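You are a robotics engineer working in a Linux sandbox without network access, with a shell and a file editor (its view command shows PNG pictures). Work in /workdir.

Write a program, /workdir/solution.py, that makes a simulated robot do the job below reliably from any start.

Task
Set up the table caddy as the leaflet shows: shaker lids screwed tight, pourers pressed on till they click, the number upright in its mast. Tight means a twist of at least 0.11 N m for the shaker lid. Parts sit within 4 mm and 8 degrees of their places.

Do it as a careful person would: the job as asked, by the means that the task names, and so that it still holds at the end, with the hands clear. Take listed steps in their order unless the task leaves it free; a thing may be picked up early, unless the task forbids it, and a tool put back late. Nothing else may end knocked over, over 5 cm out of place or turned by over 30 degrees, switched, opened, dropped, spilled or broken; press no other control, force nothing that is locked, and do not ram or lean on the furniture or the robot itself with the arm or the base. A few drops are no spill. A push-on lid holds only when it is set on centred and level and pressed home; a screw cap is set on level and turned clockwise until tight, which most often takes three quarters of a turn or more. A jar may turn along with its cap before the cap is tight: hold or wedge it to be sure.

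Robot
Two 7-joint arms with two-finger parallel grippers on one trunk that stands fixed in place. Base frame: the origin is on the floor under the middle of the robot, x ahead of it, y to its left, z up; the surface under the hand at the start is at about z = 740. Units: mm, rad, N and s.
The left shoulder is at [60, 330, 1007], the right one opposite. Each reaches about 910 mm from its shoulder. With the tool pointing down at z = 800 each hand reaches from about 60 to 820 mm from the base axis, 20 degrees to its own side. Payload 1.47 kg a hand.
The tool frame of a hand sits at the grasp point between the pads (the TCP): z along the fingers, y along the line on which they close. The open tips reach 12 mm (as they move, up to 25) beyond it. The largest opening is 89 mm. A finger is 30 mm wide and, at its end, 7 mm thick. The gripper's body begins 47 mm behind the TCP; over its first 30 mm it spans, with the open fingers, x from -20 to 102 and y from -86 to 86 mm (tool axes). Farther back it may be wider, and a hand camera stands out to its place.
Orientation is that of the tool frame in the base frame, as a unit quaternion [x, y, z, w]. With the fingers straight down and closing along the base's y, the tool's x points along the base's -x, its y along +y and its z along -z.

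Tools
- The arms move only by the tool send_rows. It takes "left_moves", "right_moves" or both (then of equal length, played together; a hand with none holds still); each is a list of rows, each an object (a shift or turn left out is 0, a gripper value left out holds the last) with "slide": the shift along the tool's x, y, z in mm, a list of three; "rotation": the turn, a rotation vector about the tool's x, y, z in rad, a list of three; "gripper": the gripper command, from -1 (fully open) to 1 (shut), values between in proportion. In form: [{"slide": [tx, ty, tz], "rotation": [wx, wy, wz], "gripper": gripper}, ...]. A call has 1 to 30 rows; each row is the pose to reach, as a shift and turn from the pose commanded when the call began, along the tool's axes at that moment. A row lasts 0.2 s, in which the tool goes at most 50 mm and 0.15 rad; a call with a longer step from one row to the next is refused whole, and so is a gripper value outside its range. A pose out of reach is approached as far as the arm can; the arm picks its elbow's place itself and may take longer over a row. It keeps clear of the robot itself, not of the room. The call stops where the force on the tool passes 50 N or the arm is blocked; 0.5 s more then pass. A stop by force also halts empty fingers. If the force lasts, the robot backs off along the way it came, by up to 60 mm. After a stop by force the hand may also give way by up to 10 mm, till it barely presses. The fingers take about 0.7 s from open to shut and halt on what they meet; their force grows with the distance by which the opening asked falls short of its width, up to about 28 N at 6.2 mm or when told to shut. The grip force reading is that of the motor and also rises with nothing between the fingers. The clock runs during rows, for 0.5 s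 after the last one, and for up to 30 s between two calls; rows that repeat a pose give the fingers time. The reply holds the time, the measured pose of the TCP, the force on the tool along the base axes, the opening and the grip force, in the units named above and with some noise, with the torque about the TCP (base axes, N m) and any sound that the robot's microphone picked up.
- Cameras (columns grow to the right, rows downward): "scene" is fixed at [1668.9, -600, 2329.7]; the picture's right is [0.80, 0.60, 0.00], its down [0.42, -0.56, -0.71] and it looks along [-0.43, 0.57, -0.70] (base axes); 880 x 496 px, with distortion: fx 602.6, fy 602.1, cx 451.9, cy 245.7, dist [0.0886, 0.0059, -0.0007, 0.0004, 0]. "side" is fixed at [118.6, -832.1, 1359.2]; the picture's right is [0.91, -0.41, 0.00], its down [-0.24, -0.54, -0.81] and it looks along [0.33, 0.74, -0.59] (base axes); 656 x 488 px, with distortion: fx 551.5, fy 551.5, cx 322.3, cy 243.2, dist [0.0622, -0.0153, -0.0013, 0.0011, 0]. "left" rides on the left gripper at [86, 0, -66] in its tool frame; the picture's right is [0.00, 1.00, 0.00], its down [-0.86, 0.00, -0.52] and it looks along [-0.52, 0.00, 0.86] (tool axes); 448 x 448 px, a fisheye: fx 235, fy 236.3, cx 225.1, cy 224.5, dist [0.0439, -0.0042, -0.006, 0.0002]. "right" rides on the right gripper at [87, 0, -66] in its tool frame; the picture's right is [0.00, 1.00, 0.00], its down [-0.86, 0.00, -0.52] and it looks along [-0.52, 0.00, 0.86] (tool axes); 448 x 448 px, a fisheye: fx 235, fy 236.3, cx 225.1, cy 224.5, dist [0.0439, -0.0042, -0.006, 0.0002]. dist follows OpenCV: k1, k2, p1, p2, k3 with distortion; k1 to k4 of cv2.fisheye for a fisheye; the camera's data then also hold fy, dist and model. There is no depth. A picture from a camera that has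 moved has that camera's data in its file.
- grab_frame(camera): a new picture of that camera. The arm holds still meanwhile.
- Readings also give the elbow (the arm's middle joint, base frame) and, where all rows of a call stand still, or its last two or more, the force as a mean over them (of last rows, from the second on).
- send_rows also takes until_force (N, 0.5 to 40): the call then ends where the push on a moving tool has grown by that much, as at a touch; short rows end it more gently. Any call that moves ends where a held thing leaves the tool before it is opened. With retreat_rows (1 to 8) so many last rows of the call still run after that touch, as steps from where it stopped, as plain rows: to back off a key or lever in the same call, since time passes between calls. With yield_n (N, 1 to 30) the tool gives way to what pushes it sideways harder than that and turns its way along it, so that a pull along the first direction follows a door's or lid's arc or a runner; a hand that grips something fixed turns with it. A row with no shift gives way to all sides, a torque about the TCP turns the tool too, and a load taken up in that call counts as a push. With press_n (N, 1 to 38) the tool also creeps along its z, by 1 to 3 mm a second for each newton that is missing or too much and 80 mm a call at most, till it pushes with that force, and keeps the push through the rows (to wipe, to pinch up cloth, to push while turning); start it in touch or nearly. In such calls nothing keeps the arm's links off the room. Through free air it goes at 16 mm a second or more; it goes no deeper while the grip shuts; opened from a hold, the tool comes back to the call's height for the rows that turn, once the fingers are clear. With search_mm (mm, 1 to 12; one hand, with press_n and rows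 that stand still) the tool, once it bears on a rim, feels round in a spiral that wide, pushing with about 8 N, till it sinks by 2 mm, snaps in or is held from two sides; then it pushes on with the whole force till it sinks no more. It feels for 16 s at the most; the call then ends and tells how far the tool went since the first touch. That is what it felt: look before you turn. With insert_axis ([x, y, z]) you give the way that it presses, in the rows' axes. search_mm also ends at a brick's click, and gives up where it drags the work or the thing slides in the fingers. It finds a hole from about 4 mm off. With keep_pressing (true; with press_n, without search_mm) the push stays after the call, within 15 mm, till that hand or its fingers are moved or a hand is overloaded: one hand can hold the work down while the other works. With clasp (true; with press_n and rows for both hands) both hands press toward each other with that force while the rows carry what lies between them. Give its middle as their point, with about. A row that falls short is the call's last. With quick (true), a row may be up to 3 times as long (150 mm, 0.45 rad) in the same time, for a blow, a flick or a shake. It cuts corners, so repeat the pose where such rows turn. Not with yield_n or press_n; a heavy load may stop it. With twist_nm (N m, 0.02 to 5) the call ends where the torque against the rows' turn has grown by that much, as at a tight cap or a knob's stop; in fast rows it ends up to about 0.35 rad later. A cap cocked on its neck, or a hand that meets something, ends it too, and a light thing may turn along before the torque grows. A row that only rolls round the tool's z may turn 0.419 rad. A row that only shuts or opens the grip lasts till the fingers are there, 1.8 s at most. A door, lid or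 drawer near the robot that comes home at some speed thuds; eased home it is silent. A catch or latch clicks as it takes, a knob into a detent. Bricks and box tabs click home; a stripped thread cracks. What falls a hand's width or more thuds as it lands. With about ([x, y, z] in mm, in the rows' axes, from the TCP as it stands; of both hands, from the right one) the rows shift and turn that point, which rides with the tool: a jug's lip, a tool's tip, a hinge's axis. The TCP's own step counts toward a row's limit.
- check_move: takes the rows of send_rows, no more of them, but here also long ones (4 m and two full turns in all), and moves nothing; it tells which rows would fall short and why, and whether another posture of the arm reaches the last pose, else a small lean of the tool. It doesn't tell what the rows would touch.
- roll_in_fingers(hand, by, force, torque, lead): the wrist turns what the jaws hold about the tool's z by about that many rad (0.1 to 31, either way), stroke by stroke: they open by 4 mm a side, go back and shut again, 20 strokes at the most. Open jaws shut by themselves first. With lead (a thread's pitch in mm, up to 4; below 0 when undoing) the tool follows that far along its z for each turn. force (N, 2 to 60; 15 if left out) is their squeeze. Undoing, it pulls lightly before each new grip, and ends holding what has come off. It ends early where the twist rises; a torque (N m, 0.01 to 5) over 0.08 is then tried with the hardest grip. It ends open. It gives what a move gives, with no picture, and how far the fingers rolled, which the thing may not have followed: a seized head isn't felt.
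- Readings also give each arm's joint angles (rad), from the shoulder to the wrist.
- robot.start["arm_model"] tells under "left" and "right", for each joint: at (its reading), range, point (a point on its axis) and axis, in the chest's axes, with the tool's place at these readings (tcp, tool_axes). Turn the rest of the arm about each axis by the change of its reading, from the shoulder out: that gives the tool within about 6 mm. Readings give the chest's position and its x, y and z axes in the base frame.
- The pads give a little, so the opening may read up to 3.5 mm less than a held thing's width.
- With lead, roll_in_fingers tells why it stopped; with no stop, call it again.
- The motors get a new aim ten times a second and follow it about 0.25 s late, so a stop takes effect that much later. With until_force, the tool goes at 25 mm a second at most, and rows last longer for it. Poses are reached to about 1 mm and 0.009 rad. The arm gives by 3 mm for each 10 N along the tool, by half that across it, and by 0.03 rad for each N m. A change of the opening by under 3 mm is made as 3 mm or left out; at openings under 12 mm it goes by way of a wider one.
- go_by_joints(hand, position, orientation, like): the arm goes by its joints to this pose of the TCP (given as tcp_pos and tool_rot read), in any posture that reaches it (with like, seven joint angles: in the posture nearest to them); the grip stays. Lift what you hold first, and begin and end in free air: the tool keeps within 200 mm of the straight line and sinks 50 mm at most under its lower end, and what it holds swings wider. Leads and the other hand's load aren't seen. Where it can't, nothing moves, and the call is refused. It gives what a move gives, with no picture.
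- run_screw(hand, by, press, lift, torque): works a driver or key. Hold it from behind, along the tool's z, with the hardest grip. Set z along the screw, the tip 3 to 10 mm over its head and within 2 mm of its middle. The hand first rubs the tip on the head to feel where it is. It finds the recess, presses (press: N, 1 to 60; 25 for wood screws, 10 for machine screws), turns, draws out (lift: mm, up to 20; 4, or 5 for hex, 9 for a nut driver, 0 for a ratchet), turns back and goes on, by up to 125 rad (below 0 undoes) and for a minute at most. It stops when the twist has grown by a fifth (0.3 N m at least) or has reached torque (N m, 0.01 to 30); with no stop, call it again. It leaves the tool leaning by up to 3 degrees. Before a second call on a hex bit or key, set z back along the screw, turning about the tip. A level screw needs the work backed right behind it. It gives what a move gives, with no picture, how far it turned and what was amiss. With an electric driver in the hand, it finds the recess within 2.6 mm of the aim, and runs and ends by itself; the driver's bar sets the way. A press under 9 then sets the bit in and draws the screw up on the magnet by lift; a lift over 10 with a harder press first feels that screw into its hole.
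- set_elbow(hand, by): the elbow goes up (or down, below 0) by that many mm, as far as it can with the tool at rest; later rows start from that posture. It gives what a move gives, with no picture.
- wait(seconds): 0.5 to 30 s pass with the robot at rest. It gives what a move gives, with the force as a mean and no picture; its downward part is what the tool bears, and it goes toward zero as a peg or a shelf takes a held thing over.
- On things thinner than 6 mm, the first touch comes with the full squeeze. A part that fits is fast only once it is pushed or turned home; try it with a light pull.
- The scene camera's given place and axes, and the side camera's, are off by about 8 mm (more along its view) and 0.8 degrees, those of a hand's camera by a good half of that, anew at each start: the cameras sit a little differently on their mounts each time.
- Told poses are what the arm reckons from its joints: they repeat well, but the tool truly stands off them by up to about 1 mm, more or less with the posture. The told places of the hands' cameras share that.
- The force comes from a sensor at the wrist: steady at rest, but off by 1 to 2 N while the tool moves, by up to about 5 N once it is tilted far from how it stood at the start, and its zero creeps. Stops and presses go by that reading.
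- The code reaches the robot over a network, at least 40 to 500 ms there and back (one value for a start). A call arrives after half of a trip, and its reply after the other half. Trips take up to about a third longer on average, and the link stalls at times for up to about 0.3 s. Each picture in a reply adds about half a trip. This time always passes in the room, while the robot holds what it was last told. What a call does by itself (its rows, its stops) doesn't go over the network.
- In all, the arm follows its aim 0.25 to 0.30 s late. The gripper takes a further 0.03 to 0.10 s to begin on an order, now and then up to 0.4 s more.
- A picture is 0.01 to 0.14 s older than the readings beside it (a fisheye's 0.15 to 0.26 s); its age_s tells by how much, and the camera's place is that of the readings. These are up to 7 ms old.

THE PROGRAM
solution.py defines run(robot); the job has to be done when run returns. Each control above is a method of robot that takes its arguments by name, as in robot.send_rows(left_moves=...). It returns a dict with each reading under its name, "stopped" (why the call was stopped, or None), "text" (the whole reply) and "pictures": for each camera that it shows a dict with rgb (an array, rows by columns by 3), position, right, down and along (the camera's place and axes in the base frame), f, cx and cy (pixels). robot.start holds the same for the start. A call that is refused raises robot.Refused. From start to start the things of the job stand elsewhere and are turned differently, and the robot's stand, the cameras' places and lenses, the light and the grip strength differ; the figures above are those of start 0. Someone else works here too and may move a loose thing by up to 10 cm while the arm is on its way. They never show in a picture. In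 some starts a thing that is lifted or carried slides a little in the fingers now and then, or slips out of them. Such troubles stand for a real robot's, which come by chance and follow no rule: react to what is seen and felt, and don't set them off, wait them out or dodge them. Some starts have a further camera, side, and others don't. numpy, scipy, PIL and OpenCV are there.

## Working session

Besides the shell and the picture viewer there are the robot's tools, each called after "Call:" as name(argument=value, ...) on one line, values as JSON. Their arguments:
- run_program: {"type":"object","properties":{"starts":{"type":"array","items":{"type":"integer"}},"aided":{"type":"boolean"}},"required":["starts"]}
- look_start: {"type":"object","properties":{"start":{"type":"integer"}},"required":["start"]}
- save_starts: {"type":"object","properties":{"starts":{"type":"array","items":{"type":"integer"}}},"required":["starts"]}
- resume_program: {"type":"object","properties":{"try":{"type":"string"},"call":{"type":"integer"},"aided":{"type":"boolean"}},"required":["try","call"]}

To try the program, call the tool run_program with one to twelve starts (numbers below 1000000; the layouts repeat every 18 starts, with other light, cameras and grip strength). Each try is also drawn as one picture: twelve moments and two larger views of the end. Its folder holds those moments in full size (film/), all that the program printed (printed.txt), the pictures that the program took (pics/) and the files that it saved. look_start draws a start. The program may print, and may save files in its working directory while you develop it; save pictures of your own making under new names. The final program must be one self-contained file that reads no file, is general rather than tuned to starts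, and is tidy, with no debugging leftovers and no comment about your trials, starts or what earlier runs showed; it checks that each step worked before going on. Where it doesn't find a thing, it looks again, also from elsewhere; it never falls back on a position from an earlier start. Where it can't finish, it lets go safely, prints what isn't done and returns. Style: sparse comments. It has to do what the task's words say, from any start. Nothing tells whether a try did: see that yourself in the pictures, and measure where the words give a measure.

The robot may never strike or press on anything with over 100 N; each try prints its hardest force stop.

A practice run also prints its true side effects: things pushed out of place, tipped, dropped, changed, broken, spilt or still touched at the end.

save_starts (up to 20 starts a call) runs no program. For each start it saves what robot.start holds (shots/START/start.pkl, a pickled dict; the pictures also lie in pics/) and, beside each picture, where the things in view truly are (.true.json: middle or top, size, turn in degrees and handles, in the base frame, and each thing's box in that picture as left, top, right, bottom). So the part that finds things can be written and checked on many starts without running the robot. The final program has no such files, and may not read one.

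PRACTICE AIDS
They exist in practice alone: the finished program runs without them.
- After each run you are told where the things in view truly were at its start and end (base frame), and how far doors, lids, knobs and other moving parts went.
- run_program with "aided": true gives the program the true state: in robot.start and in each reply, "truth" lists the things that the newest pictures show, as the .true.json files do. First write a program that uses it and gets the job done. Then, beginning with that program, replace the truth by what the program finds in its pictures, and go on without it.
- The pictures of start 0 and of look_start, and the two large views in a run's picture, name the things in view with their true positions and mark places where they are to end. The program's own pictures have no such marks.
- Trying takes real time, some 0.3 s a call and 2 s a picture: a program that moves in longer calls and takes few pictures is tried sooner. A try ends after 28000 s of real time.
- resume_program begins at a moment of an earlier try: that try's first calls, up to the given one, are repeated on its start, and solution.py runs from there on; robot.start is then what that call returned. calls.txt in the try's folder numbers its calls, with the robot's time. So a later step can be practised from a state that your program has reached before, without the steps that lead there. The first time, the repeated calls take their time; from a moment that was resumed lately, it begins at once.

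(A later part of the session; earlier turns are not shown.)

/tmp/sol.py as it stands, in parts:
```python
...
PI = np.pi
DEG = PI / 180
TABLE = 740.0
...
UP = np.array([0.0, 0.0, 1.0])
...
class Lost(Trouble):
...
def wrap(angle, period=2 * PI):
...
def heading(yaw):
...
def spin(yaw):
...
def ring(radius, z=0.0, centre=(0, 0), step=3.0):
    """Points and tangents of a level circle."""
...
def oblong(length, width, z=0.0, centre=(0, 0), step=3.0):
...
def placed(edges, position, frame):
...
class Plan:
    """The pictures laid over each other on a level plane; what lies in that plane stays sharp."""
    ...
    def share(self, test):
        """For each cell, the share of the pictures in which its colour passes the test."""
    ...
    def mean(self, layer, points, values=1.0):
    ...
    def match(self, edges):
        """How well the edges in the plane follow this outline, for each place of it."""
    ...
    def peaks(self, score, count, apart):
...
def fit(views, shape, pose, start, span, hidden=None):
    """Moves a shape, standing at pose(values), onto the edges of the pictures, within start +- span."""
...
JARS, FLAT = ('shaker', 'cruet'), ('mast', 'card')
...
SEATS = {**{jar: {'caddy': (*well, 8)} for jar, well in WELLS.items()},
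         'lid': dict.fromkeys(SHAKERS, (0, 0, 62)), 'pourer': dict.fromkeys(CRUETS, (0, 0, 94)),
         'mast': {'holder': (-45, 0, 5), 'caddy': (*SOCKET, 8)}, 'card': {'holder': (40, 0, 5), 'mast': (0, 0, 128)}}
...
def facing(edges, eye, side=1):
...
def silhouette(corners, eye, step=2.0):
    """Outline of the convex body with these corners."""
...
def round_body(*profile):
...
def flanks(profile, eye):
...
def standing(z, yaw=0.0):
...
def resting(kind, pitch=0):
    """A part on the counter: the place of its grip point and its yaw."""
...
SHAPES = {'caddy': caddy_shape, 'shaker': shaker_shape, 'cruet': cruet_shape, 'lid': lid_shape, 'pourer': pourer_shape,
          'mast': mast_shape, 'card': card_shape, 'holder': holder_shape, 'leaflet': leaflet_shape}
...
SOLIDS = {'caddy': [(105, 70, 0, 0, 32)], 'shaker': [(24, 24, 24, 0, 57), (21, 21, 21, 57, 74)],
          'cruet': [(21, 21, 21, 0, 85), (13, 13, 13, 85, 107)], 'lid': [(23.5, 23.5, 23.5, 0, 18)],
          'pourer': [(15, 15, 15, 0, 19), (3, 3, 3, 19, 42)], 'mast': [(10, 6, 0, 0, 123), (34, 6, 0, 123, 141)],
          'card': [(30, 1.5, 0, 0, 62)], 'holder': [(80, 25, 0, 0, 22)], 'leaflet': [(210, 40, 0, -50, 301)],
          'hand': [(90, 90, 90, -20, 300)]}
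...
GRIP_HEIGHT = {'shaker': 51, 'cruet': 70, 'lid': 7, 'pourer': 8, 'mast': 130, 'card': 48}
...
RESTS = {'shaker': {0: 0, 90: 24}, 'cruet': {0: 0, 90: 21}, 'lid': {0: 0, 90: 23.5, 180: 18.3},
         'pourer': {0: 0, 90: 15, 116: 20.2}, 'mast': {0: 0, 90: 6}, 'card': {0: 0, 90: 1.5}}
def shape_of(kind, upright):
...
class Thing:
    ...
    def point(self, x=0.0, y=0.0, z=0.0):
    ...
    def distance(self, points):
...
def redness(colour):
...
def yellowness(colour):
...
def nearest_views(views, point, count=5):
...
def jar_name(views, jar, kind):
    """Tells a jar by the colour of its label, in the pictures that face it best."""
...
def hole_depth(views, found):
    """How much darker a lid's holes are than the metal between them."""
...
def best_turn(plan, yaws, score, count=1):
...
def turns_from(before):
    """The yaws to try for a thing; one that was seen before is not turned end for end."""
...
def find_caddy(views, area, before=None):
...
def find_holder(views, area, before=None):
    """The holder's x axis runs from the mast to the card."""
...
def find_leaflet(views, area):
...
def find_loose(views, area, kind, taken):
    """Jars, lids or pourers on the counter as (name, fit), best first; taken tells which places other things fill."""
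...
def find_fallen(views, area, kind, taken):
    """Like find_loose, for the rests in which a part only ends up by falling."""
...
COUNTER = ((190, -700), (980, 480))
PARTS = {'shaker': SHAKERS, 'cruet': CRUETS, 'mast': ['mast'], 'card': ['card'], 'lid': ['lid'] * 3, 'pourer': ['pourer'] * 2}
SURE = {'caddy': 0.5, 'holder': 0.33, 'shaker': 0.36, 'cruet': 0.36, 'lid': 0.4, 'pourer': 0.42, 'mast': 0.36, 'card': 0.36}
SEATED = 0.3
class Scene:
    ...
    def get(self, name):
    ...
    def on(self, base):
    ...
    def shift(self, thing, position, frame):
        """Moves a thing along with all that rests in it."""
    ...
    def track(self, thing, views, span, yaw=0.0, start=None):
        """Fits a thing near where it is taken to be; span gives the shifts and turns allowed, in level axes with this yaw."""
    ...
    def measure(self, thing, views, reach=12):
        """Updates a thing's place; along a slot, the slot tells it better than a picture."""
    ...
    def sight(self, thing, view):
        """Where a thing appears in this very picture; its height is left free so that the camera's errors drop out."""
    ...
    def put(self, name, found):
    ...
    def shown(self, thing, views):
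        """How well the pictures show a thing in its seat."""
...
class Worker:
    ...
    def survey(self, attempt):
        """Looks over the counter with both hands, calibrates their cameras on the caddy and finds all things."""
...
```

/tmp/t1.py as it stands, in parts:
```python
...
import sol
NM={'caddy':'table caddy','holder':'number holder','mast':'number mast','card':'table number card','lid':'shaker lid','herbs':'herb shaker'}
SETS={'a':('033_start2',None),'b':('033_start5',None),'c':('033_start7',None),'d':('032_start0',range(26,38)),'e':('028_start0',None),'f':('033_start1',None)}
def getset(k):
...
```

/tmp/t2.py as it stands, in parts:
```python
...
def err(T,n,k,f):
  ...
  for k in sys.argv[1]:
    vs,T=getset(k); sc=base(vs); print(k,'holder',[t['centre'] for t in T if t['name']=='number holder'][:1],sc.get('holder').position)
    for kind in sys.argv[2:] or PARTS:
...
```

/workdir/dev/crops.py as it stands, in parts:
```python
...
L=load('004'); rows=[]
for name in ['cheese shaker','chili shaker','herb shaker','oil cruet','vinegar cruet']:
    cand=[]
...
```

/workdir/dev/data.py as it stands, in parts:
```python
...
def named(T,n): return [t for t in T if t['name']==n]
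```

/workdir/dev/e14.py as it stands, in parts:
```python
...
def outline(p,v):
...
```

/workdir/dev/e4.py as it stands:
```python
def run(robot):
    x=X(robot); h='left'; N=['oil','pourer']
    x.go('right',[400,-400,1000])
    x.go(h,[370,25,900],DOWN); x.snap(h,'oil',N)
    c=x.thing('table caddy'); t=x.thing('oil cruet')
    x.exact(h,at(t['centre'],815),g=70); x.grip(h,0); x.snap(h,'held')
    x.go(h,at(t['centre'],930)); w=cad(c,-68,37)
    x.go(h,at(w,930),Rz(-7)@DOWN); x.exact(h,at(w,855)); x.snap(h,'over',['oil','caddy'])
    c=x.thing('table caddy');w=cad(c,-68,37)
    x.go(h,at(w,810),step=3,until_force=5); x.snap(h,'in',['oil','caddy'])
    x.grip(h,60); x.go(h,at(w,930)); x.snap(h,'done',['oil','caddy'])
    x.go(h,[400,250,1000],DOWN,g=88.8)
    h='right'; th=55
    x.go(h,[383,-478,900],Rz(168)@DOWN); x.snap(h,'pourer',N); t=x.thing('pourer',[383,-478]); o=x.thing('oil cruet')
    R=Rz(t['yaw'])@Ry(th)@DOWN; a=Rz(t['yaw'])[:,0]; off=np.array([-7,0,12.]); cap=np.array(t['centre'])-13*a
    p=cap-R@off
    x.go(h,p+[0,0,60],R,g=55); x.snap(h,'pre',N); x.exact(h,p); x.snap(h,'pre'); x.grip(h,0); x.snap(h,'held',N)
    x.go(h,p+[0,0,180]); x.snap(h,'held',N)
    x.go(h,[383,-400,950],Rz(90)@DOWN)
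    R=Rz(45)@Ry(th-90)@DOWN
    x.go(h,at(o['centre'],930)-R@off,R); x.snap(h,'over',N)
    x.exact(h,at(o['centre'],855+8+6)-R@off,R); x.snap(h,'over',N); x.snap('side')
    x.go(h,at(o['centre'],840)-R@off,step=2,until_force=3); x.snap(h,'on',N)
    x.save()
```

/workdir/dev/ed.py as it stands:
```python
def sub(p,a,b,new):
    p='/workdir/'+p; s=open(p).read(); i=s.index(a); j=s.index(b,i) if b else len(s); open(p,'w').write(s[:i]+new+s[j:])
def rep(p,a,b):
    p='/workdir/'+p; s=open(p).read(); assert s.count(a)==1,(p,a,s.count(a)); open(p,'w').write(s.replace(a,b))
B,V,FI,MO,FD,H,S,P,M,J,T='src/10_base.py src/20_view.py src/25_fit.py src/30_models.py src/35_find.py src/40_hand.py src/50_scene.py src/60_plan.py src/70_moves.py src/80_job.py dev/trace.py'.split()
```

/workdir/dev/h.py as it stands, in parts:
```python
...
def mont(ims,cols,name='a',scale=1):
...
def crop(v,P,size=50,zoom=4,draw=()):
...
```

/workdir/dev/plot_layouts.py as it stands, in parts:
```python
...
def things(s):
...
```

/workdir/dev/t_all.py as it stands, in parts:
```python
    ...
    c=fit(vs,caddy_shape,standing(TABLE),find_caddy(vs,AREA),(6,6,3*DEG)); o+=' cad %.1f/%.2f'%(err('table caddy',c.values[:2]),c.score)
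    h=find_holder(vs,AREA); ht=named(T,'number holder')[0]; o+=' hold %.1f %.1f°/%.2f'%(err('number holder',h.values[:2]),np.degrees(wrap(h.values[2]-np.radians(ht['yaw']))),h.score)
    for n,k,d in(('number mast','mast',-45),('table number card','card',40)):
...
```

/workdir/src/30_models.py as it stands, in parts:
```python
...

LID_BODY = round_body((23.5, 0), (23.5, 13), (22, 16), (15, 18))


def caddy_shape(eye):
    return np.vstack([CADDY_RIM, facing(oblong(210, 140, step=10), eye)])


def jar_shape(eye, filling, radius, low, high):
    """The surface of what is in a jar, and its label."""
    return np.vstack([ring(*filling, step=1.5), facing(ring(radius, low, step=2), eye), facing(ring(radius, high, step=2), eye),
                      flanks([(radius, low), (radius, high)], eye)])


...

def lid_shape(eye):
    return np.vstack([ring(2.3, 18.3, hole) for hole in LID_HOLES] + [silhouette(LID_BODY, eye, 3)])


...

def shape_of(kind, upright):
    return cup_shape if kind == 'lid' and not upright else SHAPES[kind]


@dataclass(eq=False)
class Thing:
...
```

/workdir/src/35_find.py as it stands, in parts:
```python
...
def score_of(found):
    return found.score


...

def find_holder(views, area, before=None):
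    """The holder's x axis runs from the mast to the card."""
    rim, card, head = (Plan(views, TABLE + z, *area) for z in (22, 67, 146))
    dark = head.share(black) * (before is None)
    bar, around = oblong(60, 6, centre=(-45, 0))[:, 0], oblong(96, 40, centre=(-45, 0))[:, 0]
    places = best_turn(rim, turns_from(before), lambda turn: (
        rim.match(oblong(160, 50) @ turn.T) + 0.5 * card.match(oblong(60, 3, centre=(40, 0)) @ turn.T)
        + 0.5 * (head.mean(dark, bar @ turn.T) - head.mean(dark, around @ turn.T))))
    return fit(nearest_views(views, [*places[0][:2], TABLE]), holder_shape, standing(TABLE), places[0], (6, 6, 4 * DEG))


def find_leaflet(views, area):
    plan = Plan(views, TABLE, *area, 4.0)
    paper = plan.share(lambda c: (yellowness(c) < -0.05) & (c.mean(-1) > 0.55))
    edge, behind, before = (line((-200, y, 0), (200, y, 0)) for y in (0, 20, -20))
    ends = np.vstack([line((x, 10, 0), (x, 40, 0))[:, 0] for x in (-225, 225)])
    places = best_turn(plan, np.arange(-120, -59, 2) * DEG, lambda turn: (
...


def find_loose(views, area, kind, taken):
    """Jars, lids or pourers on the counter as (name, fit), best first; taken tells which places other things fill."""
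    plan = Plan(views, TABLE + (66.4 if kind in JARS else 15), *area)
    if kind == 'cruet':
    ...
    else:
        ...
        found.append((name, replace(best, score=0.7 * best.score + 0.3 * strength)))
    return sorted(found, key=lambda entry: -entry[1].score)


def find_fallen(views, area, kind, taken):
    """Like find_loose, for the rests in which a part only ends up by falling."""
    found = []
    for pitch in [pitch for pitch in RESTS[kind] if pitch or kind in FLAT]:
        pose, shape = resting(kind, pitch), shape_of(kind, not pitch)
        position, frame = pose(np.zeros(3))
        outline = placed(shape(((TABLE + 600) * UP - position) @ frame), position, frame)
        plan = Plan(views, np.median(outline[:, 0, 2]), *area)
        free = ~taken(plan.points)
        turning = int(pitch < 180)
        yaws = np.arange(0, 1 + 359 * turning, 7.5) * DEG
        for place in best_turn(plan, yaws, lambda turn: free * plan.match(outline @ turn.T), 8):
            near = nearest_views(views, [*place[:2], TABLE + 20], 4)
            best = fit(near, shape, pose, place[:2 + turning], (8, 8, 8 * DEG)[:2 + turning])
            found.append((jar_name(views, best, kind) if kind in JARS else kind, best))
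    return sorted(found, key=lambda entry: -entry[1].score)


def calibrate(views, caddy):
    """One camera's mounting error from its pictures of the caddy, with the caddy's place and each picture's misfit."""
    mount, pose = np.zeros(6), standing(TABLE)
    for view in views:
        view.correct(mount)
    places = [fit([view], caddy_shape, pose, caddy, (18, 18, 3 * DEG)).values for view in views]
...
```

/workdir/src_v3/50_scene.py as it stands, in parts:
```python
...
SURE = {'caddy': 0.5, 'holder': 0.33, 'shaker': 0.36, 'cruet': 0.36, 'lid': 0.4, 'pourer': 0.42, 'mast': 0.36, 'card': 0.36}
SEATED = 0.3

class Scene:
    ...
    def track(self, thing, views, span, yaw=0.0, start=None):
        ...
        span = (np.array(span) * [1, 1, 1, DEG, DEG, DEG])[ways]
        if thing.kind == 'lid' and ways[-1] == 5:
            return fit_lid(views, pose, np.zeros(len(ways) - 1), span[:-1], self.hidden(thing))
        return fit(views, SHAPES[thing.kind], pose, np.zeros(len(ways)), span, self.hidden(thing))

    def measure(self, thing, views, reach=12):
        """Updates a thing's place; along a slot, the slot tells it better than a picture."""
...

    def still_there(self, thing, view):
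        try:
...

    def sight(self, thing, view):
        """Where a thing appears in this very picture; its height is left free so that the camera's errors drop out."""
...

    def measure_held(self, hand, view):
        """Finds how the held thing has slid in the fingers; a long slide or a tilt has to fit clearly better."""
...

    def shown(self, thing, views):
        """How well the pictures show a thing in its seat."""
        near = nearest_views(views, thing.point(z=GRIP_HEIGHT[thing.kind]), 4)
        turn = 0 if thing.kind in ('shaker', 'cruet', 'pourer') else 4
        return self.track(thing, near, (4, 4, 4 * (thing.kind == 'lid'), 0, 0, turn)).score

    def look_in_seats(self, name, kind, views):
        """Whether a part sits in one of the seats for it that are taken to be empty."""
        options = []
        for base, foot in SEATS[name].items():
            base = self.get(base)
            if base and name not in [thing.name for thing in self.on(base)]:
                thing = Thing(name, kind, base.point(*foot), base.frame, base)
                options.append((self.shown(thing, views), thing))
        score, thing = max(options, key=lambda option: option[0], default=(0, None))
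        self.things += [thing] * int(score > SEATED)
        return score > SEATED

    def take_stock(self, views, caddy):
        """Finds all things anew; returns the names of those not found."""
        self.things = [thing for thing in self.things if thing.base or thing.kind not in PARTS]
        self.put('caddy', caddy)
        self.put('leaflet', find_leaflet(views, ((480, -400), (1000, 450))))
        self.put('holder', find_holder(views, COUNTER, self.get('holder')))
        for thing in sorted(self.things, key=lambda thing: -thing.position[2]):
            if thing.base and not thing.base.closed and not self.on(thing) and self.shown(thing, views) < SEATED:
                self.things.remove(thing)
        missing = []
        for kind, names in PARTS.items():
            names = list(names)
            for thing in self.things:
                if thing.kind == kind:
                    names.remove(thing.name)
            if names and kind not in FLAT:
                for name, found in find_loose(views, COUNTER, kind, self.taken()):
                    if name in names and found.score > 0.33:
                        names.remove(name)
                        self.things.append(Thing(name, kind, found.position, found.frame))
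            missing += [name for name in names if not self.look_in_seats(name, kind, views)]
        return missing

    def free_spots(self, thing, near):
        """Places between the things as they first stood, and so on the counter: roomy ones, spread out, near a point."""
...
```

View /workdir/v/a.png

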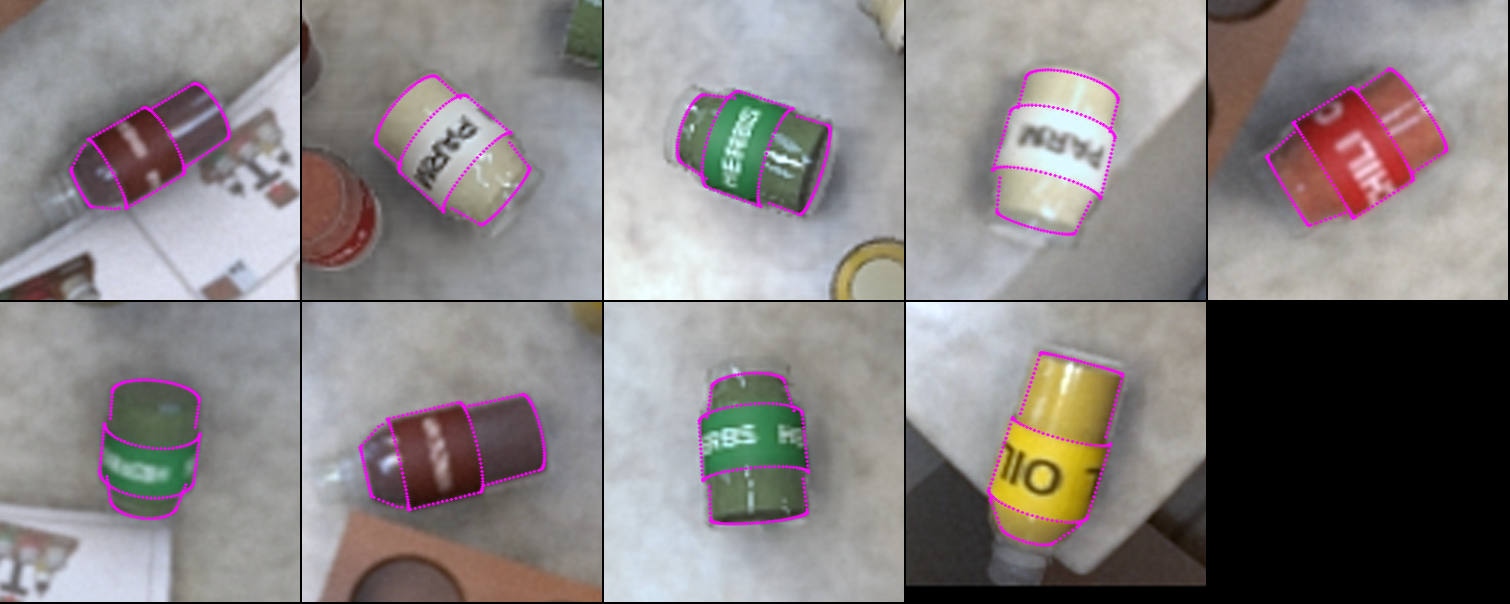

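```bash
cd /workdir/dev && cat > /tmp/p2.py <<'E'
from ed import *
sub(MO,'def jar_shape','def lid_shape','''def label_shape(eye, kind):
    radius, low, high = LABELS[kind]
    borders = [facing(ring(radius, z, step=2), eye) for z in (low, high)]
    return np.vstack(borders + [flanks([(radius, low), (radius, high)], eye)])


def shaker_shape(eye):
    return np.vstack([ring(18.35, 66.5, step=1.5), label_shape(eye, 'shaker')])


def cruet_shape(eye):
    shoulder = [facing(ring(21, 71), eye, -1)] if eye[2] > 83 + 2 * np.hypot(*eye[:2]) else []
    return np.vstack([ring(12.5, 83, step=1.5), label_shape(eye, 'cruet')] + shoulder)


def lying_jar_shape(eye, kind):
    _, low, high = LABELS[kind]
    filling = silhouette(FILLINGS[kind], eye)
    return np.vstack([filling[(filling[:, 0, 2] < low - 1) | (filling[:, 0, 2] > high + 1)], label_shape(eye, kind)])


''')
rep(MO,"LID_BODY = round_body((23.5, 0), (23.5, 13), (22, 16), (15, 18))\n","""LID_BODY = round_body((23.5, 0), (23.5, 13), (22, 16), (15, 18))
LABELS = {'shaker': (24.15, 22, 50), 'cruet': (21.15, 33.6, 67.6)}
FILLINGS = {'shaker': round_body((21.5, 4), (21.2, 52), (18.2, 63), (18, 66.5)),
            'cruet': round_body((18.5, 3.5), (18.7, 71.5), (12, 82.5))}
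""")
sub(MO,'def shape_of','@dataclass(eq=False)','''def shape_of(kind, pitch):
    if pitch and kind in JARS:
        return lambda eye: lying_jar_shape(eye, kind)
    return cup_shape if pitch and kind == 'lid' else SHAPES[kind]


''')
rep(FD,"shape_of(kind, not pitch)","shape_of(kind, pitch)")
sub(FD,"        turning = int(pitch < 180)","    return sorted(found","""        yaws = np.arange(0, 360 if pitch < 180 else 1, 7.5) * DEG
        for place in best_turn(plan, yaws, lambda turn: free * plan.match(outline @ turn.T), 10):
            middle = np.r_[place[:2], 0] + spin(place[2]) @ outline[:, 0].mean(0)
            reverse = np.r_[2 * middle[:2] - place[:2], place[2] + PI]
            near = nearest_views(views, middle, 4)
            best = max((fit(near, shape, pose, start, (8, 8, 8 * DEG)) for start in (place, reverse)), key=score_of)
            if not taken(best.position + GRIP_HEIGHT[kind] * best.frame[:, 2]):
                found.append((jar_name(views, best, kind) if kind in JARS else kind, best))
""")
sub(FD,'def find_holder','def find_leaflet','''def find_holder(views, area, taken, before=None):
    """The holder's x axis runs from the mast to the card."""
    rim, card, head = (Plan(views, TABLE + z, *area) for z in (22, 67, 146))
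    dark, free = head.share(black) * (before is None), ~taken(rim.points)
    bar, around = oblong(60, 6, centre=(-45, 0))[:, 0], oblong(96, 40, centre=(-45, 0))[:, 0]
    places = best_turn(rim, turns_from(before), lambda turn: free * (
        rim.match(oblong(160, 50) @ turn.T) + 0.5 * card.match(oblong(60, 3, centre=(40, 0)) @ turn.T)
        + 0.5 * (head.mean(dark, bar @ turn.T) - head.mean(dark, around @ turn.T))), 4 if before else 1)
    return max((fit(nearest_views(views, [*place[:2], TABLE]), holder_shape, standing(TABLE), place, (6, 6, 4 * DEG))
                for place in places), key=score_of)


''')
rep(S,"if thing.kind == 'lid' and ways[-1] == 5:","if thing.kind == 'lid' and not thing.pitch and ways[-1] == 5:")
rep(S,"return fit(views, SHAPES[thing.kind], pose,","return fit(views, shape_of(thing.kind, thing.pitch), pose,")
sub(S,'    def measure(self','    def still_there','''    def measure(self, thing, views, reach=12, lenient=False):
        """Updates a thing's place; along a slot, the slot tells it better than a picture."""
        turn = 12 if thing.lying else 0 if thing.pitch or thing.kind in (*JARS, 'pourer') else 6 if thing.kind in PARTS else 4
        along = not (thing.kind in FLAT and thing.base)
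        rough = self.track(thing, views, (reach * along, reach, 0, 0, 0, turn), thing.yaw)
        # Leaving the height free takes up what is left of the camera's error.
        found = self.track(thing, views, (2.5 * along, 2.5, 2.5, 0, 0, turn / 6), thing.yaw, rough)
        lenient = lenient or np.linalg.norm((found.position - thing.position)[:2]) < 2.5
        if found.score < SURE[thing.kind] * (0.75 if lenient else 1) or found.seen < 0.08:
            raise Lost(thing)
        self.shift(thing, np.r_[found.position[:2], thing.position[2]], found.frame)

''')
sub(S,'    def sight(self','    def measure_held','')
sub(S,'    def shown(self','    def free_spots','''    def shown(self, thing, views):
        """How well the pictures show a thing in its seat."""
        near = nearest_views(views, thing.point(z=GRIP_HEIGHT[thing.kind]), 4)
        turn = 0 if thing.kind in (*JARS, 'pourer') else 4
        return self.track(thing, near, (4, 4, 4 * (thing.kind == 'lid'), 0, 0, turn)).score

    def in_seats(self, name, kind, views):
        """A part as it would sit in each of its empty seats, with how well that fits; an empty well looks a bit like a jar."""
        for base, foot in SEATS[name].items():
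            base = self.get(base)
            if base and name not in [thing.name for thing in self.on(base)] and base.base is not self.get('holder'):
                thing = Thing(name, kind, base.point(*foot), base.frame, base)
                yield self.shown(thing, views) - 0.1 * (kind in JARS), thing

    def lacking(self):
        names = [name for names in PARTS.values() for name in names]
        for thing in self.things:
            if thing.kind in PARTS:
                names.remove(thing.name)
        return names

    def accept(self, options):
        """Adds the best of these scored things that are lacking and stand clear of each other."""
        added = []
        for _, thing in sorted(options, key=lambda option: -option[0]):
            middle = thing.point(z=GRIP_HEIGHT[thing.kind])
            if thing.name in self.lacking() and all(other.distance(middle) > 5 for other in added):
                self.things.append(thing)
                added.append(thing)

    def take_stock(self, views, caddy):
        """Finds all things anew: first those that are plain to see, then the seated, the doubtful and the fallen."""
        self.things = [thing for thing in self.things if thing.base or thing.kind not in PARTS]
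        self.put('caddy', caddy)
        self.put('leaflet', find_leaflet(views, ((480, -400), (1000, 450))))
        self.put('holder', find_holder(views, COUNTER, self.taken(self.get('holder')), self.get('holder')))
        for thing in sorted(self.things, key=lambda thing: -thing.position[2]):
            if thing.base and not thing.base.closed and not self.on(thing) and self.shown(thing, views) < SEATED:
                self.things.remove(thing)

        def search(finder, kind):
            return [(found.score, Thing(name, kind, found.position, found.frame))
                    for name, found in finder(views, COUNTER, kind, self.taken())]

        options = []
        for kind, names in PARTS.items():
            if set(names) & set(self.lacking()):
                options += [] if kind in FLAT else search(find_loose, kind)
                options += [option for name in set(names) & set(self.lacking()) for option in self.in_seats(name, kind, views)]
                self.accept([option for option in options if option[0] > PLAIN and option[1].kind == kind])
        taken = self.taken()
        options = [(score, thing) for score, thing in options if thing not in self.things and (thing.base or not taken(thing.position))]
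        for kind, names in PARTS.items():
            if set(names) & set(self.lacking()) and kind != 'pourer':
                options += [(score - 0.06, thing) for score, thing in search(find_fallen, kind)]
        self.accept([option for option in options if option[0] > 0.34])

''')
rep(S,"SEATED = 0.3","PLAIN, SEATED = 0.48, 0.3")
E
PYTHONPATH=.:$PYTHONPATH python3 /tmp/p2.py; cat > /tmp/t5.py <<'E'
from t2 import *
def report(sc,T):
    return ' '.join(f"{t.name[:4]}{'*' if t.base else ''}:{err(T,t.name,t.kind,t)}" for t in sc.things if t.kind in PARTS)
acc=Scene.accept
def accept(s,options):
    n=len(s.things); acc(s,options); s.sc=getattr(s,'sc',[])+[f'{t.name[:4]} {sc:.2f}' for sc,t in options if t in s.things[n:]]
Scene.accept=accept
for k in sys.argv[1:]:
    t0=time.time(); sc=Scene()
    if k in SETS:
        vs,T=getset(k); h=[t for t in T if t['name']=='number holder'][0]; sc.things=[Thing('holder','holder',np.r_[h['centre'][:2],TABLE]+40*heading(np.float64(1)),spin(np.radians(h['yaw']+10)))]
    else: vs,T=survey(int(k))
    sc.take_stock(vs,fit(vs,caddy_shape,standing(TABLE),find_caddy(vs,COUNTER),(6,6,3*DEG)))
    h=[t for t in T if t['name']=='number holder'][0]
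    r=report(sc,T)
    print(k,'hold %.1f'%np.linalg.norm(sc.get('holder').position[:2]-h['centre'][:2]),'LACK',sc.lacking(),r if k in SETS else [x for x in r.split() if 'OK' not in x],'\n    ',' '.join(x for x in sc.sc if k in SETS or float(x[-4:])<.5),'%.0fs'%(time.time()-t0),flush=True)
E
PYTHONPATH=.:/tmp:$PYTHONPATH python3 /tmp/t5.py a b c d e f
```

```text
a hold 2.0 LACK ['vinegar'] chee:OK2.1/0 chil:OK0.7/0 herb:OK0.9/0 card*:OK1.3/0 lid:OK1.2/0 pour:OK2.5/116 pour:OK2.9/116 mast:OK1.0/0 lid:OK1.8/180 oil:OK1.1/0 lid:OK1.8/180 
     chee 0.60 chil 0.57 herb 0.49 card 0.60 lid 0.64 pour 0.69 pour 0.53 oil 0.44 mast 0.57 lid 0.45 lid 0.39 37s
b hold 264.2 LACK [] chil:OK1.0/0 oil:OK1.0/0 vine:OK1.1/0 lid:OK0.7/0 lid:OK1.7/0 lid:OK0.3/0 pour:OK0.2/116 pour:OK1.0/116 herb:OK1.0/90 mast:OK1.0/0 card:x11/90 chee:OK1.3/90 
     chil 0.65 oil 0.64 vine 0.56 lid 0.74 lid 0.72 lid 0.70 pour 0.84 pour 0.68 herb 0.63 chee 0.46 mast 0.62 card 0.50 36s
c hold 1.7 LACK ['cheese'] pour:OK0.2/116 pour:OK1.6/116 mast:OK1.0/90 vine:OK1.4/90 herb:OK1.0/90 card:OK0.8/0 chil:OK0.6/90 lid:OK1.2/180 lid:OK0.5/180 oil:OK0.9/0 lid:OK1.3/180 
     pour 0.69 pour 0.64 oil 0.44 herb 0.53 chil 0.49 vine 0.59 mast 0.68 card 0.50 lid 0.48 lid 0.48 lid 0.42 43s
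d hold 1.4 LACK [] chil*:OK0.9/0 oil:OK0.5/0 vine:OK0.7/0 mast*:OK1.3/0 card*:OK0.7/0 lid:OK0.9/0 lid:OK0.2/0 lid:OK1.0/0 pour:OK0.7/90 pour:OK0.4/90 herb:OK0.3/90 chee*:OK1.2/0 
     chil 0.49 oil 0.57 vine 0.53 mast 0.66 card 0.60 lid 0.71 lid 0.71 lid 0.66 pour 0.77 pour 0.64 chee 0.48 herb 0.61 25s
e hold 0.7 LACK ['cheese', 'chili', 'lid', 'lid', 'lid'] vine:OK0.6/0 mast*:OK1.0/0 card*:OK0.5/0 pour:OK0.7/90 pour:OK0.9/90 oil:OK1.4/90 herb*:OK1.5/0 
     vine 0.54 mast 0.67 card 0.58 pour 0.78 pour 0.63 herb 0.36 oil 0.56 30s
f hold 0.1 LACK ['chili', 'herbs', 'lid', 'lid'] vine*:OK0.7/0 mast*:OK0.8/0 card*:OK0.5/0 pour:OK1.2/116 lid:x466/90 oil*:OK0.9/0 pour*:x23/0 chee*:OK0.9/0 
     vine 0.50 mast 0.72 card 0.66 pour 0.77 chee 0.34 oil 0.36 pour 0.35 lid 0.45 30s
```

```bash
cd /workdir/dev && cat > /tmp/t6.py <<'E'
from t2 import *
ims=[]
for k,kind,nm in(('a','cruet','vinegar cruet'),('c','shaker','cheese shaker')):
    vs,T=getset(k); t=[t for t in T if t['name']==nm][0]
    plan=Plan(vs,TABLE+24,*COUNTER); col=(plan.colours*plan.weights[...,None]).sum(0)/(plan.weights.sum(0)[...,None]+1e-3)
    odd=plan.share(lambda c:(np.hypot(redness(c),yellowness(c))>0.16)|(c.mean(-1)<0.4))
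    ims+=[top(col*170),top(odd*255)]
vs,T=getset('b'); h=[t for t in T if t['name']=='number holder'][0]; print(h)
plan=Plan(vs,TABLE+22,*COUNTER); col=(plan.colours*plan.weights[...,None]).sum(0)/(plan.weights.sum(0)[...,None]+1e-3)
ims+=[top(col*170),top(np.abs(plan.edges)*400)]
print(fit(nearest_views(vs,h['centre']),holder_shape,standing(TABLE),[*h['centre'][:2],np.radians(h['yaw'])],(6,6,4*DEG)).score)
mont(ims,2)
E
PYTHONPATH=.:/tmp:$PYTHONPATH python3 /tmp/t6.py
```

```text
{'name': 'number holder', 'centre': [624.0, -308.0, 751.0], 'size': [160.0, 50.0, 22.0], 'yaw': -86.0, 'tilt': 0, 'foot_top_z': [740.0, 762.0]}
0.5813035768255415
```

View /workdir/v/a.png

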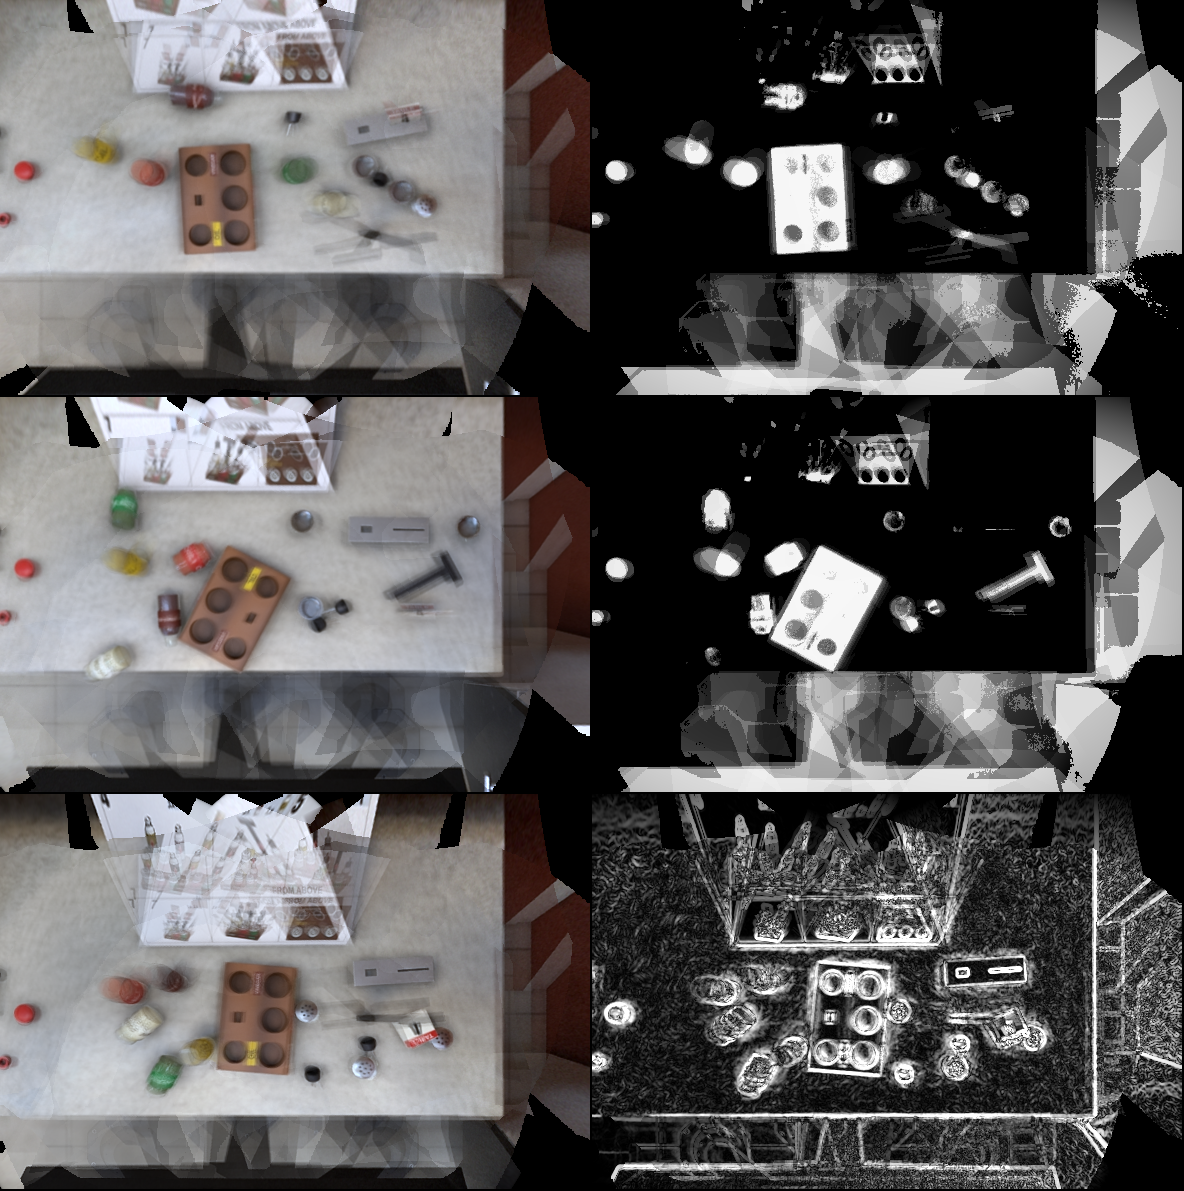

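```bash
cd /workdir/dev && cat > /tmp/t7.py <<'E'
from t2 import *
vs,T=getset('b'); h=[t for t in T if t['name']=='number holder'][0]
sc=Scene(); sc.things=[Thing('holder','holder',np.r_[h['centre'][:2],TABLE]+40*heading(np.float64(1)),spin(np.radians(h['yaw']+10)))]
sc.put('caddy',fit(vs,caddy_shape,standing(TABLE),find_caddy(vs,COUNTER),(6,6,3*DEG))); sc.put('leaflet',find_leaflet(vs,((480,-400),(1000,450))))
rim=Plan(vs,TABLE+22,*COUNTER); free=~sc.taken(sc.get('holder'))(rim.points)
for p in best_turn(rim,turns_from(sc.get('holder')),lambda turn:free*rim.match(oblong(160,50)@turn.T),5):
    f=fit(nearest_views(vs,[*p[:2],TABLE]),holder_shape,standing(TABLE),p,(6,6,4*DEG)); c=((p[:2]-COUNTER[0])/2).round().astype(int)
    print(p,'%.2f'%rim.match(oblong(160,50)@spin(p[2]).T)[c[1],c[0]],'%.2f'%f.score)
for k,kind,nm,yaw in(('a','cruet','vinegar cruet',264),('c','shaker','cheese shaker',119)):
    vs,T=getset(k); t=[t for t in T if t['name']==nm][0]; sc=base0=Scene(); sc.put('caddy',fit(vs,caddy_shape,standing(TABLE),find_caddy(vs,COUNTER),(6,6,3*DEG))); sc.put('leaflet',find_leaflet(vs,((480,-400),(1000,450))))
    pose,shape=resting(kind,90),shape_of(kind,90); position,frame=pose(np.zeros(3))
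    outline=placed(shape(((TABLE+600)*UP-position)@frame),position,frame)
    g=np.array(t['centre'])+(GRIP_HEIGHT[kind]-SOLIDS[kind][-1][4]/2)*heading(np.radians(yaw))
    plan=Plan(vs,np.median(outline[:,0,2]),*COUNTER); free=~sc.taken()(plan.points); c=((g[:2]-COUNTER[0])/2).round().astype(int)
    m=plan.match(outline@spin(np.radians(yaw)).T); print(k,plan.z,'true %.2f'%m[c[1]-2:c[1]+3,c[0]-2:c[0]+3].max(),free[c[1],c[0]],sc.get('leaflet').distance(g))
    S_=np.max([free*plan.match(outline@spin(y).T) for y in np.arange(0,360,7.5)*DEG],0)
    print([(plan.points[c][:2].round().tolist(),round(float(s),2)) for c,s in plan.peaks(S_,14,40)])
E
PYTHONPATH=.:/tmp:$PYTHONPATH python3 /tmp/t7.py
```

```text
[ 624.   -308.     -1.48] 0.47 0.58
[662.   -50.    -1.64] 0.43 0.40
[660.   -90.    -1.59] 0.35 0.32
[ 666.   -552.     -0.02] 0.31 0.32
[ 622.   -552.     -0.02] 0.31 0.32
a 766.9586435771962 true 0.14 True 34.48928988017022
[([454.0, 4.0], 0.21), ([654.0, -242.0], 0.2), ([678.0, 296.0], 0.2), ([456.0, -36.0], 0.19), ([628.0, 186.0], 0.19), ([452.0, 44.0], 0.19), ([630.0, 146.0], 0.18), ([668.0, 224.0], 0.18), ([642.0, 412.0], 0.18), ([738.0, -374.0], 0.17), ([628.0, -96.0], 0.17), ([808.0, -102.0], 0.17), ([814.0, -212.0], 0.17), ([644.0, -144.0], 0.17)]
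c 774.7303661366437 true 0.19 True 353.94688494823765
[([662.0, 78.0], 0.26), ([774.0, 228.0], 0.23), ([562.0, 158.0], 0.23), ([560.0, 108.0], 0.23), ([728.0, 234.0], 0.22), ([640.0, 122.0], 0.21), ([446.0, 260.0], 0.2), ([644.0, 216.0], 0.18), ([466.0, 216.0], 0.16), ([504.0, 130.0], 0.16), ([798.0, 168.0], 0.16), ([796.0, -72.0], 0.15), ([458.0, 74.0], 0.15), ([222.0, 348.0], 0.14)]
```

```bash
cd /workdir/dev && cat > /tmp/t8.py <<'E'
from t2 import *
C=(('a','cruet','vinegar cruet',264),('b','shaker','cheese shaker',129),('b','shaker','herb shaker',153),('c','shaker','cheese shaker',119),('c','shaker','chili shaker',299),('c','cruet','vinegar cruet',184),('d','shaker','herb shaker',70),('e','cruet','oil cruet',208))
KN={'shaker':'shaker','cruet':'cruet','lid':'lid','pourer':'pourer','mast':'mast','card':'card'}
for k,kind,nm,yaw in C:
    vs,T=getset(k); t=[t for t in T if t['name']==nm][0]; sc=base(vs) if 0 else Scene(); sc.put('caddy',fit(vs,caddy_shape,standing(TABLE),find_caddy(vs,COUNTER),(6,6,3*DEG))); sc.put('leaflet',find_leaflet(vs,((480,-400),(1000,450))))
    for o in T:
        kk=o['name'].split()[-1]
        if o is not t and kk in (*KN,'holder'): sc.things.append(Thing(kk,kk,np.r_[o['centre'][:2],TABLE],spin(np.radians(o['yaw']))))
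    pose,shape=resting(kind,90),shape_of(kind,90); position,frame=pose(np.zeros(3))
    outline=placed(shape(((TABLE+600)*UP-position)@frame),position,frame); mid=outline[:,0].mean(0)*[1,1,0]; outline[:,0]-=mid
    g=np.array(t['centre'])+(GRIP_HEIGHT[kind]-SOLIDS[kind][-1][4]/2+mid[0])*heading(np.radians(yaw))
    z=np.percentile(outline[:,0,2],25)
    plan=Plan(vs,z,*COUNTER); free=~sc.taken()(plan.points); yaws=np.arange(0,360,7.5)*DEG
    low=outline[outline[:,0,2]<z+8]
    col=np.log((plan.colours*plan.weights[...,None]).sum(0)/(plan.weights.sum(0)[...,None]+1e-3)+.15); col=np.linalg.norm(col-np.log(1.15),axis=2); odd=col/(col+.25)
    o=k+' '+nm[:6]+' z%.0f '%z
    for ol,w in((outline,0),(low,0),(low,.3),(low,.6)):
        f=lambda turn:free*(plan.match(ol@turn.T)+w*(plan.mean(odd,.6*low[:,0]@turn.T)-plan.mean(odd,1.5*low[:,0]@turn.T)))
        P=best_turn(plan,yaws,f,20); i=int(np.argmin([np.linalg.norm(p[:2]-g[:2]) for p in P]))
        o+='| rank %2d d %3.0f yaw %3.0f '%(i,np.linalg.norm(P[i][:2]-g[:2]),np.degrees(wrap(P[i][2]-np.radians(yaw),PI)))
    print(o,flush=True)
E
PYTHONPATH=.:/tmp:$PYTHONPATH python3 /tmp/t8.py
```

```text
a vinega z761 | rank  5 d  11 yaw   6 | rank  6 d  11 yaw  -2 | rank  2 d  11 yaw  -2 | rank  2 d  11 yaw  -2 
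b cheese z765 | rank  2 d  19 yaw  -9 | rank 13 d   2 yaw  -1 | rank  6 d 224 yaw  -1 | rank  7 d 224 yaw  -1 
b herb s z765 | rank  0 d   9 yaw  -3 | rank  2 d   1 yaw  -3 | rank  2 d   1 yaw  -3 | rank  3 d  11 yaw -18 
c cheese z765 | rank  1 d   3 yaw   1 | rank  7 d   1 yaw   1 | rank 10 d 166 yaw  61 | rank 13 d 165 yaw  61 
c chili  z765 | rank  0 d   1 yaw   1 | rank  2 d   1 yaw   1 | rank  2 d   1 yaw   1 | rank  9 d   1 yaw   1 
c vinega z761 | rank  0 d   2 yaw  -4 | rank  0 d   2 yaw  -4 | rank  0 d   2 yaw  -4 | rank  2 d   2 yaw  -4 
d herb s z765 | rank  0 d   5 yaw  -2 | rank  1 d   5 yaw  -2 | rank  2 d   5 yaw  -2 | rank 17 d   5 yaw  -2 
e oil cr z761 | rank  0 d   3 yaw   2 | rank  0 d   3 yaw   2 | rank  0 d   3 yaw   2 | rank 17 d   3 yaw   2 
```

```bash
cd /workdir/dev && cat > /tmp/p3.py <<'E'
from ed import *
sub(FD,'def find_fallen','def calibrate','''def find_fallen(views, area, kind, taken):
    """Like find_loose, for the rests in which a part only ends up by falling."""
    found = []
    for pitch in [pitch for pitch in RESTS[kind] if pitch or kind in FLAT]:
        pose, shape = resting(kind, pitch), shape_of(kind, pitch)
        position, frame = pose(np.zeros(3))
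        outline = placed(shape(((TABLE + 600) * UP - position) @ frame), position, frame)
        middle = outline[:, 0, 0].mean()
        outline[:, 0, 0] -= middle
        plan = Plan(views, np.percentile(outline[:, 0, 2], 25 if pitch == 90 else 75), *area)
        free = ~taken(plan.points)
        yaws = np.arange(0, 360 if pitch < 180 else 1, 7.5) * DEG
        for x, y, yaw in best_turn(plan, yaws, lambda turn: free * plan.match(outline @ turn.T), 9):
            near = nearest_views(views, (x, y, TABLE + 20), 4)
            ways = product((yaw, yaw + PI), (-13, 0, 13)) if pitch == 90 else [(yaw, 0)]
            starts = [np.array([x, y, way]) + (shift - middle) * heading(way) for way, shift in ways]
            best = max((fit(near, shape, pose, start, (7, 7, 9 * DEG)) for start in starts), key=score_of)
            if not taken(best.position + GRIP_HEIGHT[kind] * best.frame[:, 2]):
                found.append((jar_name(views, best, kind) if kind in JARS else kind, best))
    return found


''')
sub(FD,'    rim, card, head = ','def find_leaflet','''    rim, card, head = (Plan(views, TABLE + z, *area) for z in (22, 67, 146))
    dark, free, laden = head.share(black), ~taken(rim.points), 0.0 if before else 0.5
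    bar, around = oblong(60, 6, centre=(-45, 0))[:, 0], oblong(96, 40, centre=(-45, 0))[:, 0]
    places = best_turn(rim, turns_from(before), lambda turn: free * (
        rim.match(oblong(160, 50) @ turn.T) + laden * card.match(oblong(60, 3, centre=(40, 0)) @ turn.T)
        + laden * (head.mean(dark, bar @ turn.T) - head.mean(dark, around @ turn.T))), 5 if before else 1)
    return max((fit(nearest_views(views, [*place[:2], TABLE]), holder_shape, standing(TABLE), place, (6, 6, 4 * DEG))
                for place in places), key=score_of)


''')
rep(FD,"    return sorted(found, key=lambda entry: -entry[1].score)\n","    return found\n")
rep(FD,"as (name, fit), best first;","as (name, fit);")
E
PYTHONPATH=.:$PYTHONPATH python3 /tmp/p3.py; (PYTHONPATH=.:/tmp:$PYTHONPATH python3 /tmp/t5.py a b c d > /tmp/o1.txt 2>&1 &) ; sleep 3; PYTHONPATH=.:/tmp:$PYTHONPATH python3 /tmp/t5.py 0 1 2 3 4 5 6 7 8 9 10 29 12 13 14 15 16 17; cat /tmp/o1.txt
```

```text
0 hold 1.5 LACK [] [] 
      28s
1 hold 0.5 LACK [] [] 
      28s
2 hold 2.3 LACK [] [] 
     herb 0.48 oil 0.42 36s
3 hold 2.0 LACK [] [] 
      27s
4 hold 0.4 LACK [] [] 
      27s
5 hold 0.8 LACK [] [] 
      24s
6 hold 1.1 LACK [] [] 
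      26s
7 hold 1.5 LACK [] [] 
     herb 0.48 oil 0.39 33s
8 hold 0.6 LACK [] [] 
      24s
9 hold 1.2 LACK [] [] 
     oil 0.42 31s
10 hold 1.5 LACK ['lid'] [] 
     herb 0.49 oil 0.45 mast 0.44 lid 0.44 lid 0.46 41s
29 hold 0.9 LACK [] [] 
     oil 0.49 25s
12 hold 0.8 LACK [] ['card:x288/90'] 
     card 0.49 29s
13 hold 0.6 LACK [] [] 
     oil 0.41 31s
14 hold 1.3 LACK [] [] 
      25s
15 hold 0.2 LACK [] [] 
     oil 0.46 31s
16 hold 0.7 LACK [] [] 
     herb 0.49 oil 0.39 32s
17 hold 0.7 LACK [] [] 
      26s
a hold 2.0 LACK ['vinegar'] chee:OK2.1/0 chil:OK0.7/0 herb:OK0.9/0 card*:OK1.3/0 lid:OK1.2/0 pour:OK2.5/116 pour:OK2.9/116 mast:OK1.0/0 lid:OK1.8/180 oil:OK1.1/0 lid:x271/90 
     chee 0.60 chil 0.57 herb 0.49 card 0.59 lid 0.64 pour 0.69 pour 0.53 oil 0.44 mast 0.57 lid 0.41 lid 0.45 49s
b hold 0.7 LACK [] chil:OK1.0/0 oil:OK1.0/0 vine:OK1.1/0 lid:OK0.7/0 lid:OK1.7/0 lid:OK0.3/0 pour:OK0.2/116 pour:OK1.0/116 herb:OK1.1/90 mast:OK1.0/0 card:x11/90 chee:OK1.7/90 
     chil 0.65 oil 0.64 vine 0.56 lid 0.74 lid 0.72 lid 0.70 pour 0.84 pour 0.68 herb 0.63 chee 0.45 mast 0.62 card 0.51 43s
c hold 1.7 LACK [] pour:OK0.2/116 pour:OK1.6/116 mast:OK0.8/90 vine:OK1.4/90 lid:x371/90 herb:OK1.0/90 card:OK0.8/0 chil:OK0.6/90 lid:OK1.2/180 lid:OK0.4/180 oil:OK0.9/0 chee:OK0.2/90 
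     pour 0.69 pour 0.64 oil 0.44 chil 0.49 chee 0.43 herb 0.53 vine 0.59 mast 0.69 card 0.50 lid 0.59 lid 0.48 lid 0.48 59s
d hold 1.4 LACK [] chil*:OK0.9/0 oil:OK0.5/0 vine:OK0.7/0 mast*:OK1.3/0 card*:OK0.7/0 lid:OK0.9/0 lid:OK0.2/0 lid:OK1.0/0 pour:OK0.7/90 pour:OK0.4/90 herb:OK0.3/90 chee*:OK1.2/0 
     chil 0.49 oil 0.57 vine 0.53 mast 0.66 card 0.60 lid 0.71 lid 0.71 lid 0.66 pour 0.77 pour 0.64 chee 0.48 herb 0.61 29s
```

```bash
cd /workdir/dev && cat > /tmp/t9.py <<'E'
from t2 import *
vs,T=survey(10); sc=Scene(); sc.take_stock(vs,fit(vs,caddy_shape,standing(TABLE),find_caddy(vs,COUNTER),(6,6,3*DEG)))
sc.things=[t for t in sc.things if t.kind not in('lid','pourer')]
F=find_loose(vs,COUNTER,'lid',sc.taken())
print([f'{f.score:.2f} {err(T,n,"lid",f)} h{hole_depth(nearest_views(vs,f.position,3),f):.2f}' for n,f in F])
print([f'{f.score:.2f} {err(T,n,"lid",f)}' for n,f in find_fallen(vs,COUNTER,'lid',sc.taken())])
ims=[]
for t in named(T,'shaker lid'): ims+=[crop(v,t['centre'],60,3) for v in nearest_views(vs,t['centre'],3)]
for k,i in (('b',0),('c',0)):
    vs,T=getset(k); t=named(T,'table number card')[0]; ims+=[crop(v,t['centre'],90,2) for v in nearest_views(vs,t['centre'],12)[:9:3]]
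mont(ims,6)
E
PYTHONPATH=.:/tmp:$PYTHONPATH python3 /tmp/t9.py
```

```text
['0.23 x711/0 h-0.06', '0.44 OK2.3/0 h0.08', '0.46 OK2.8/0 h0.14', '0.34 OK1.8/0 h0.05', '0.09 x103/0 h-0.11', '0.05 x113/0 h-0.19', '0.10 x194/0 h-0.03']
['0.29 x110/90', '0.31 x709/180', '0.44 x2/180', '0.36 x1/180', '0.39 x1/180', '0.25 x100/180', '0.22 x110/180', '0.25 x191/180', '0.26 x238/180', '0.25 x213/180']
```

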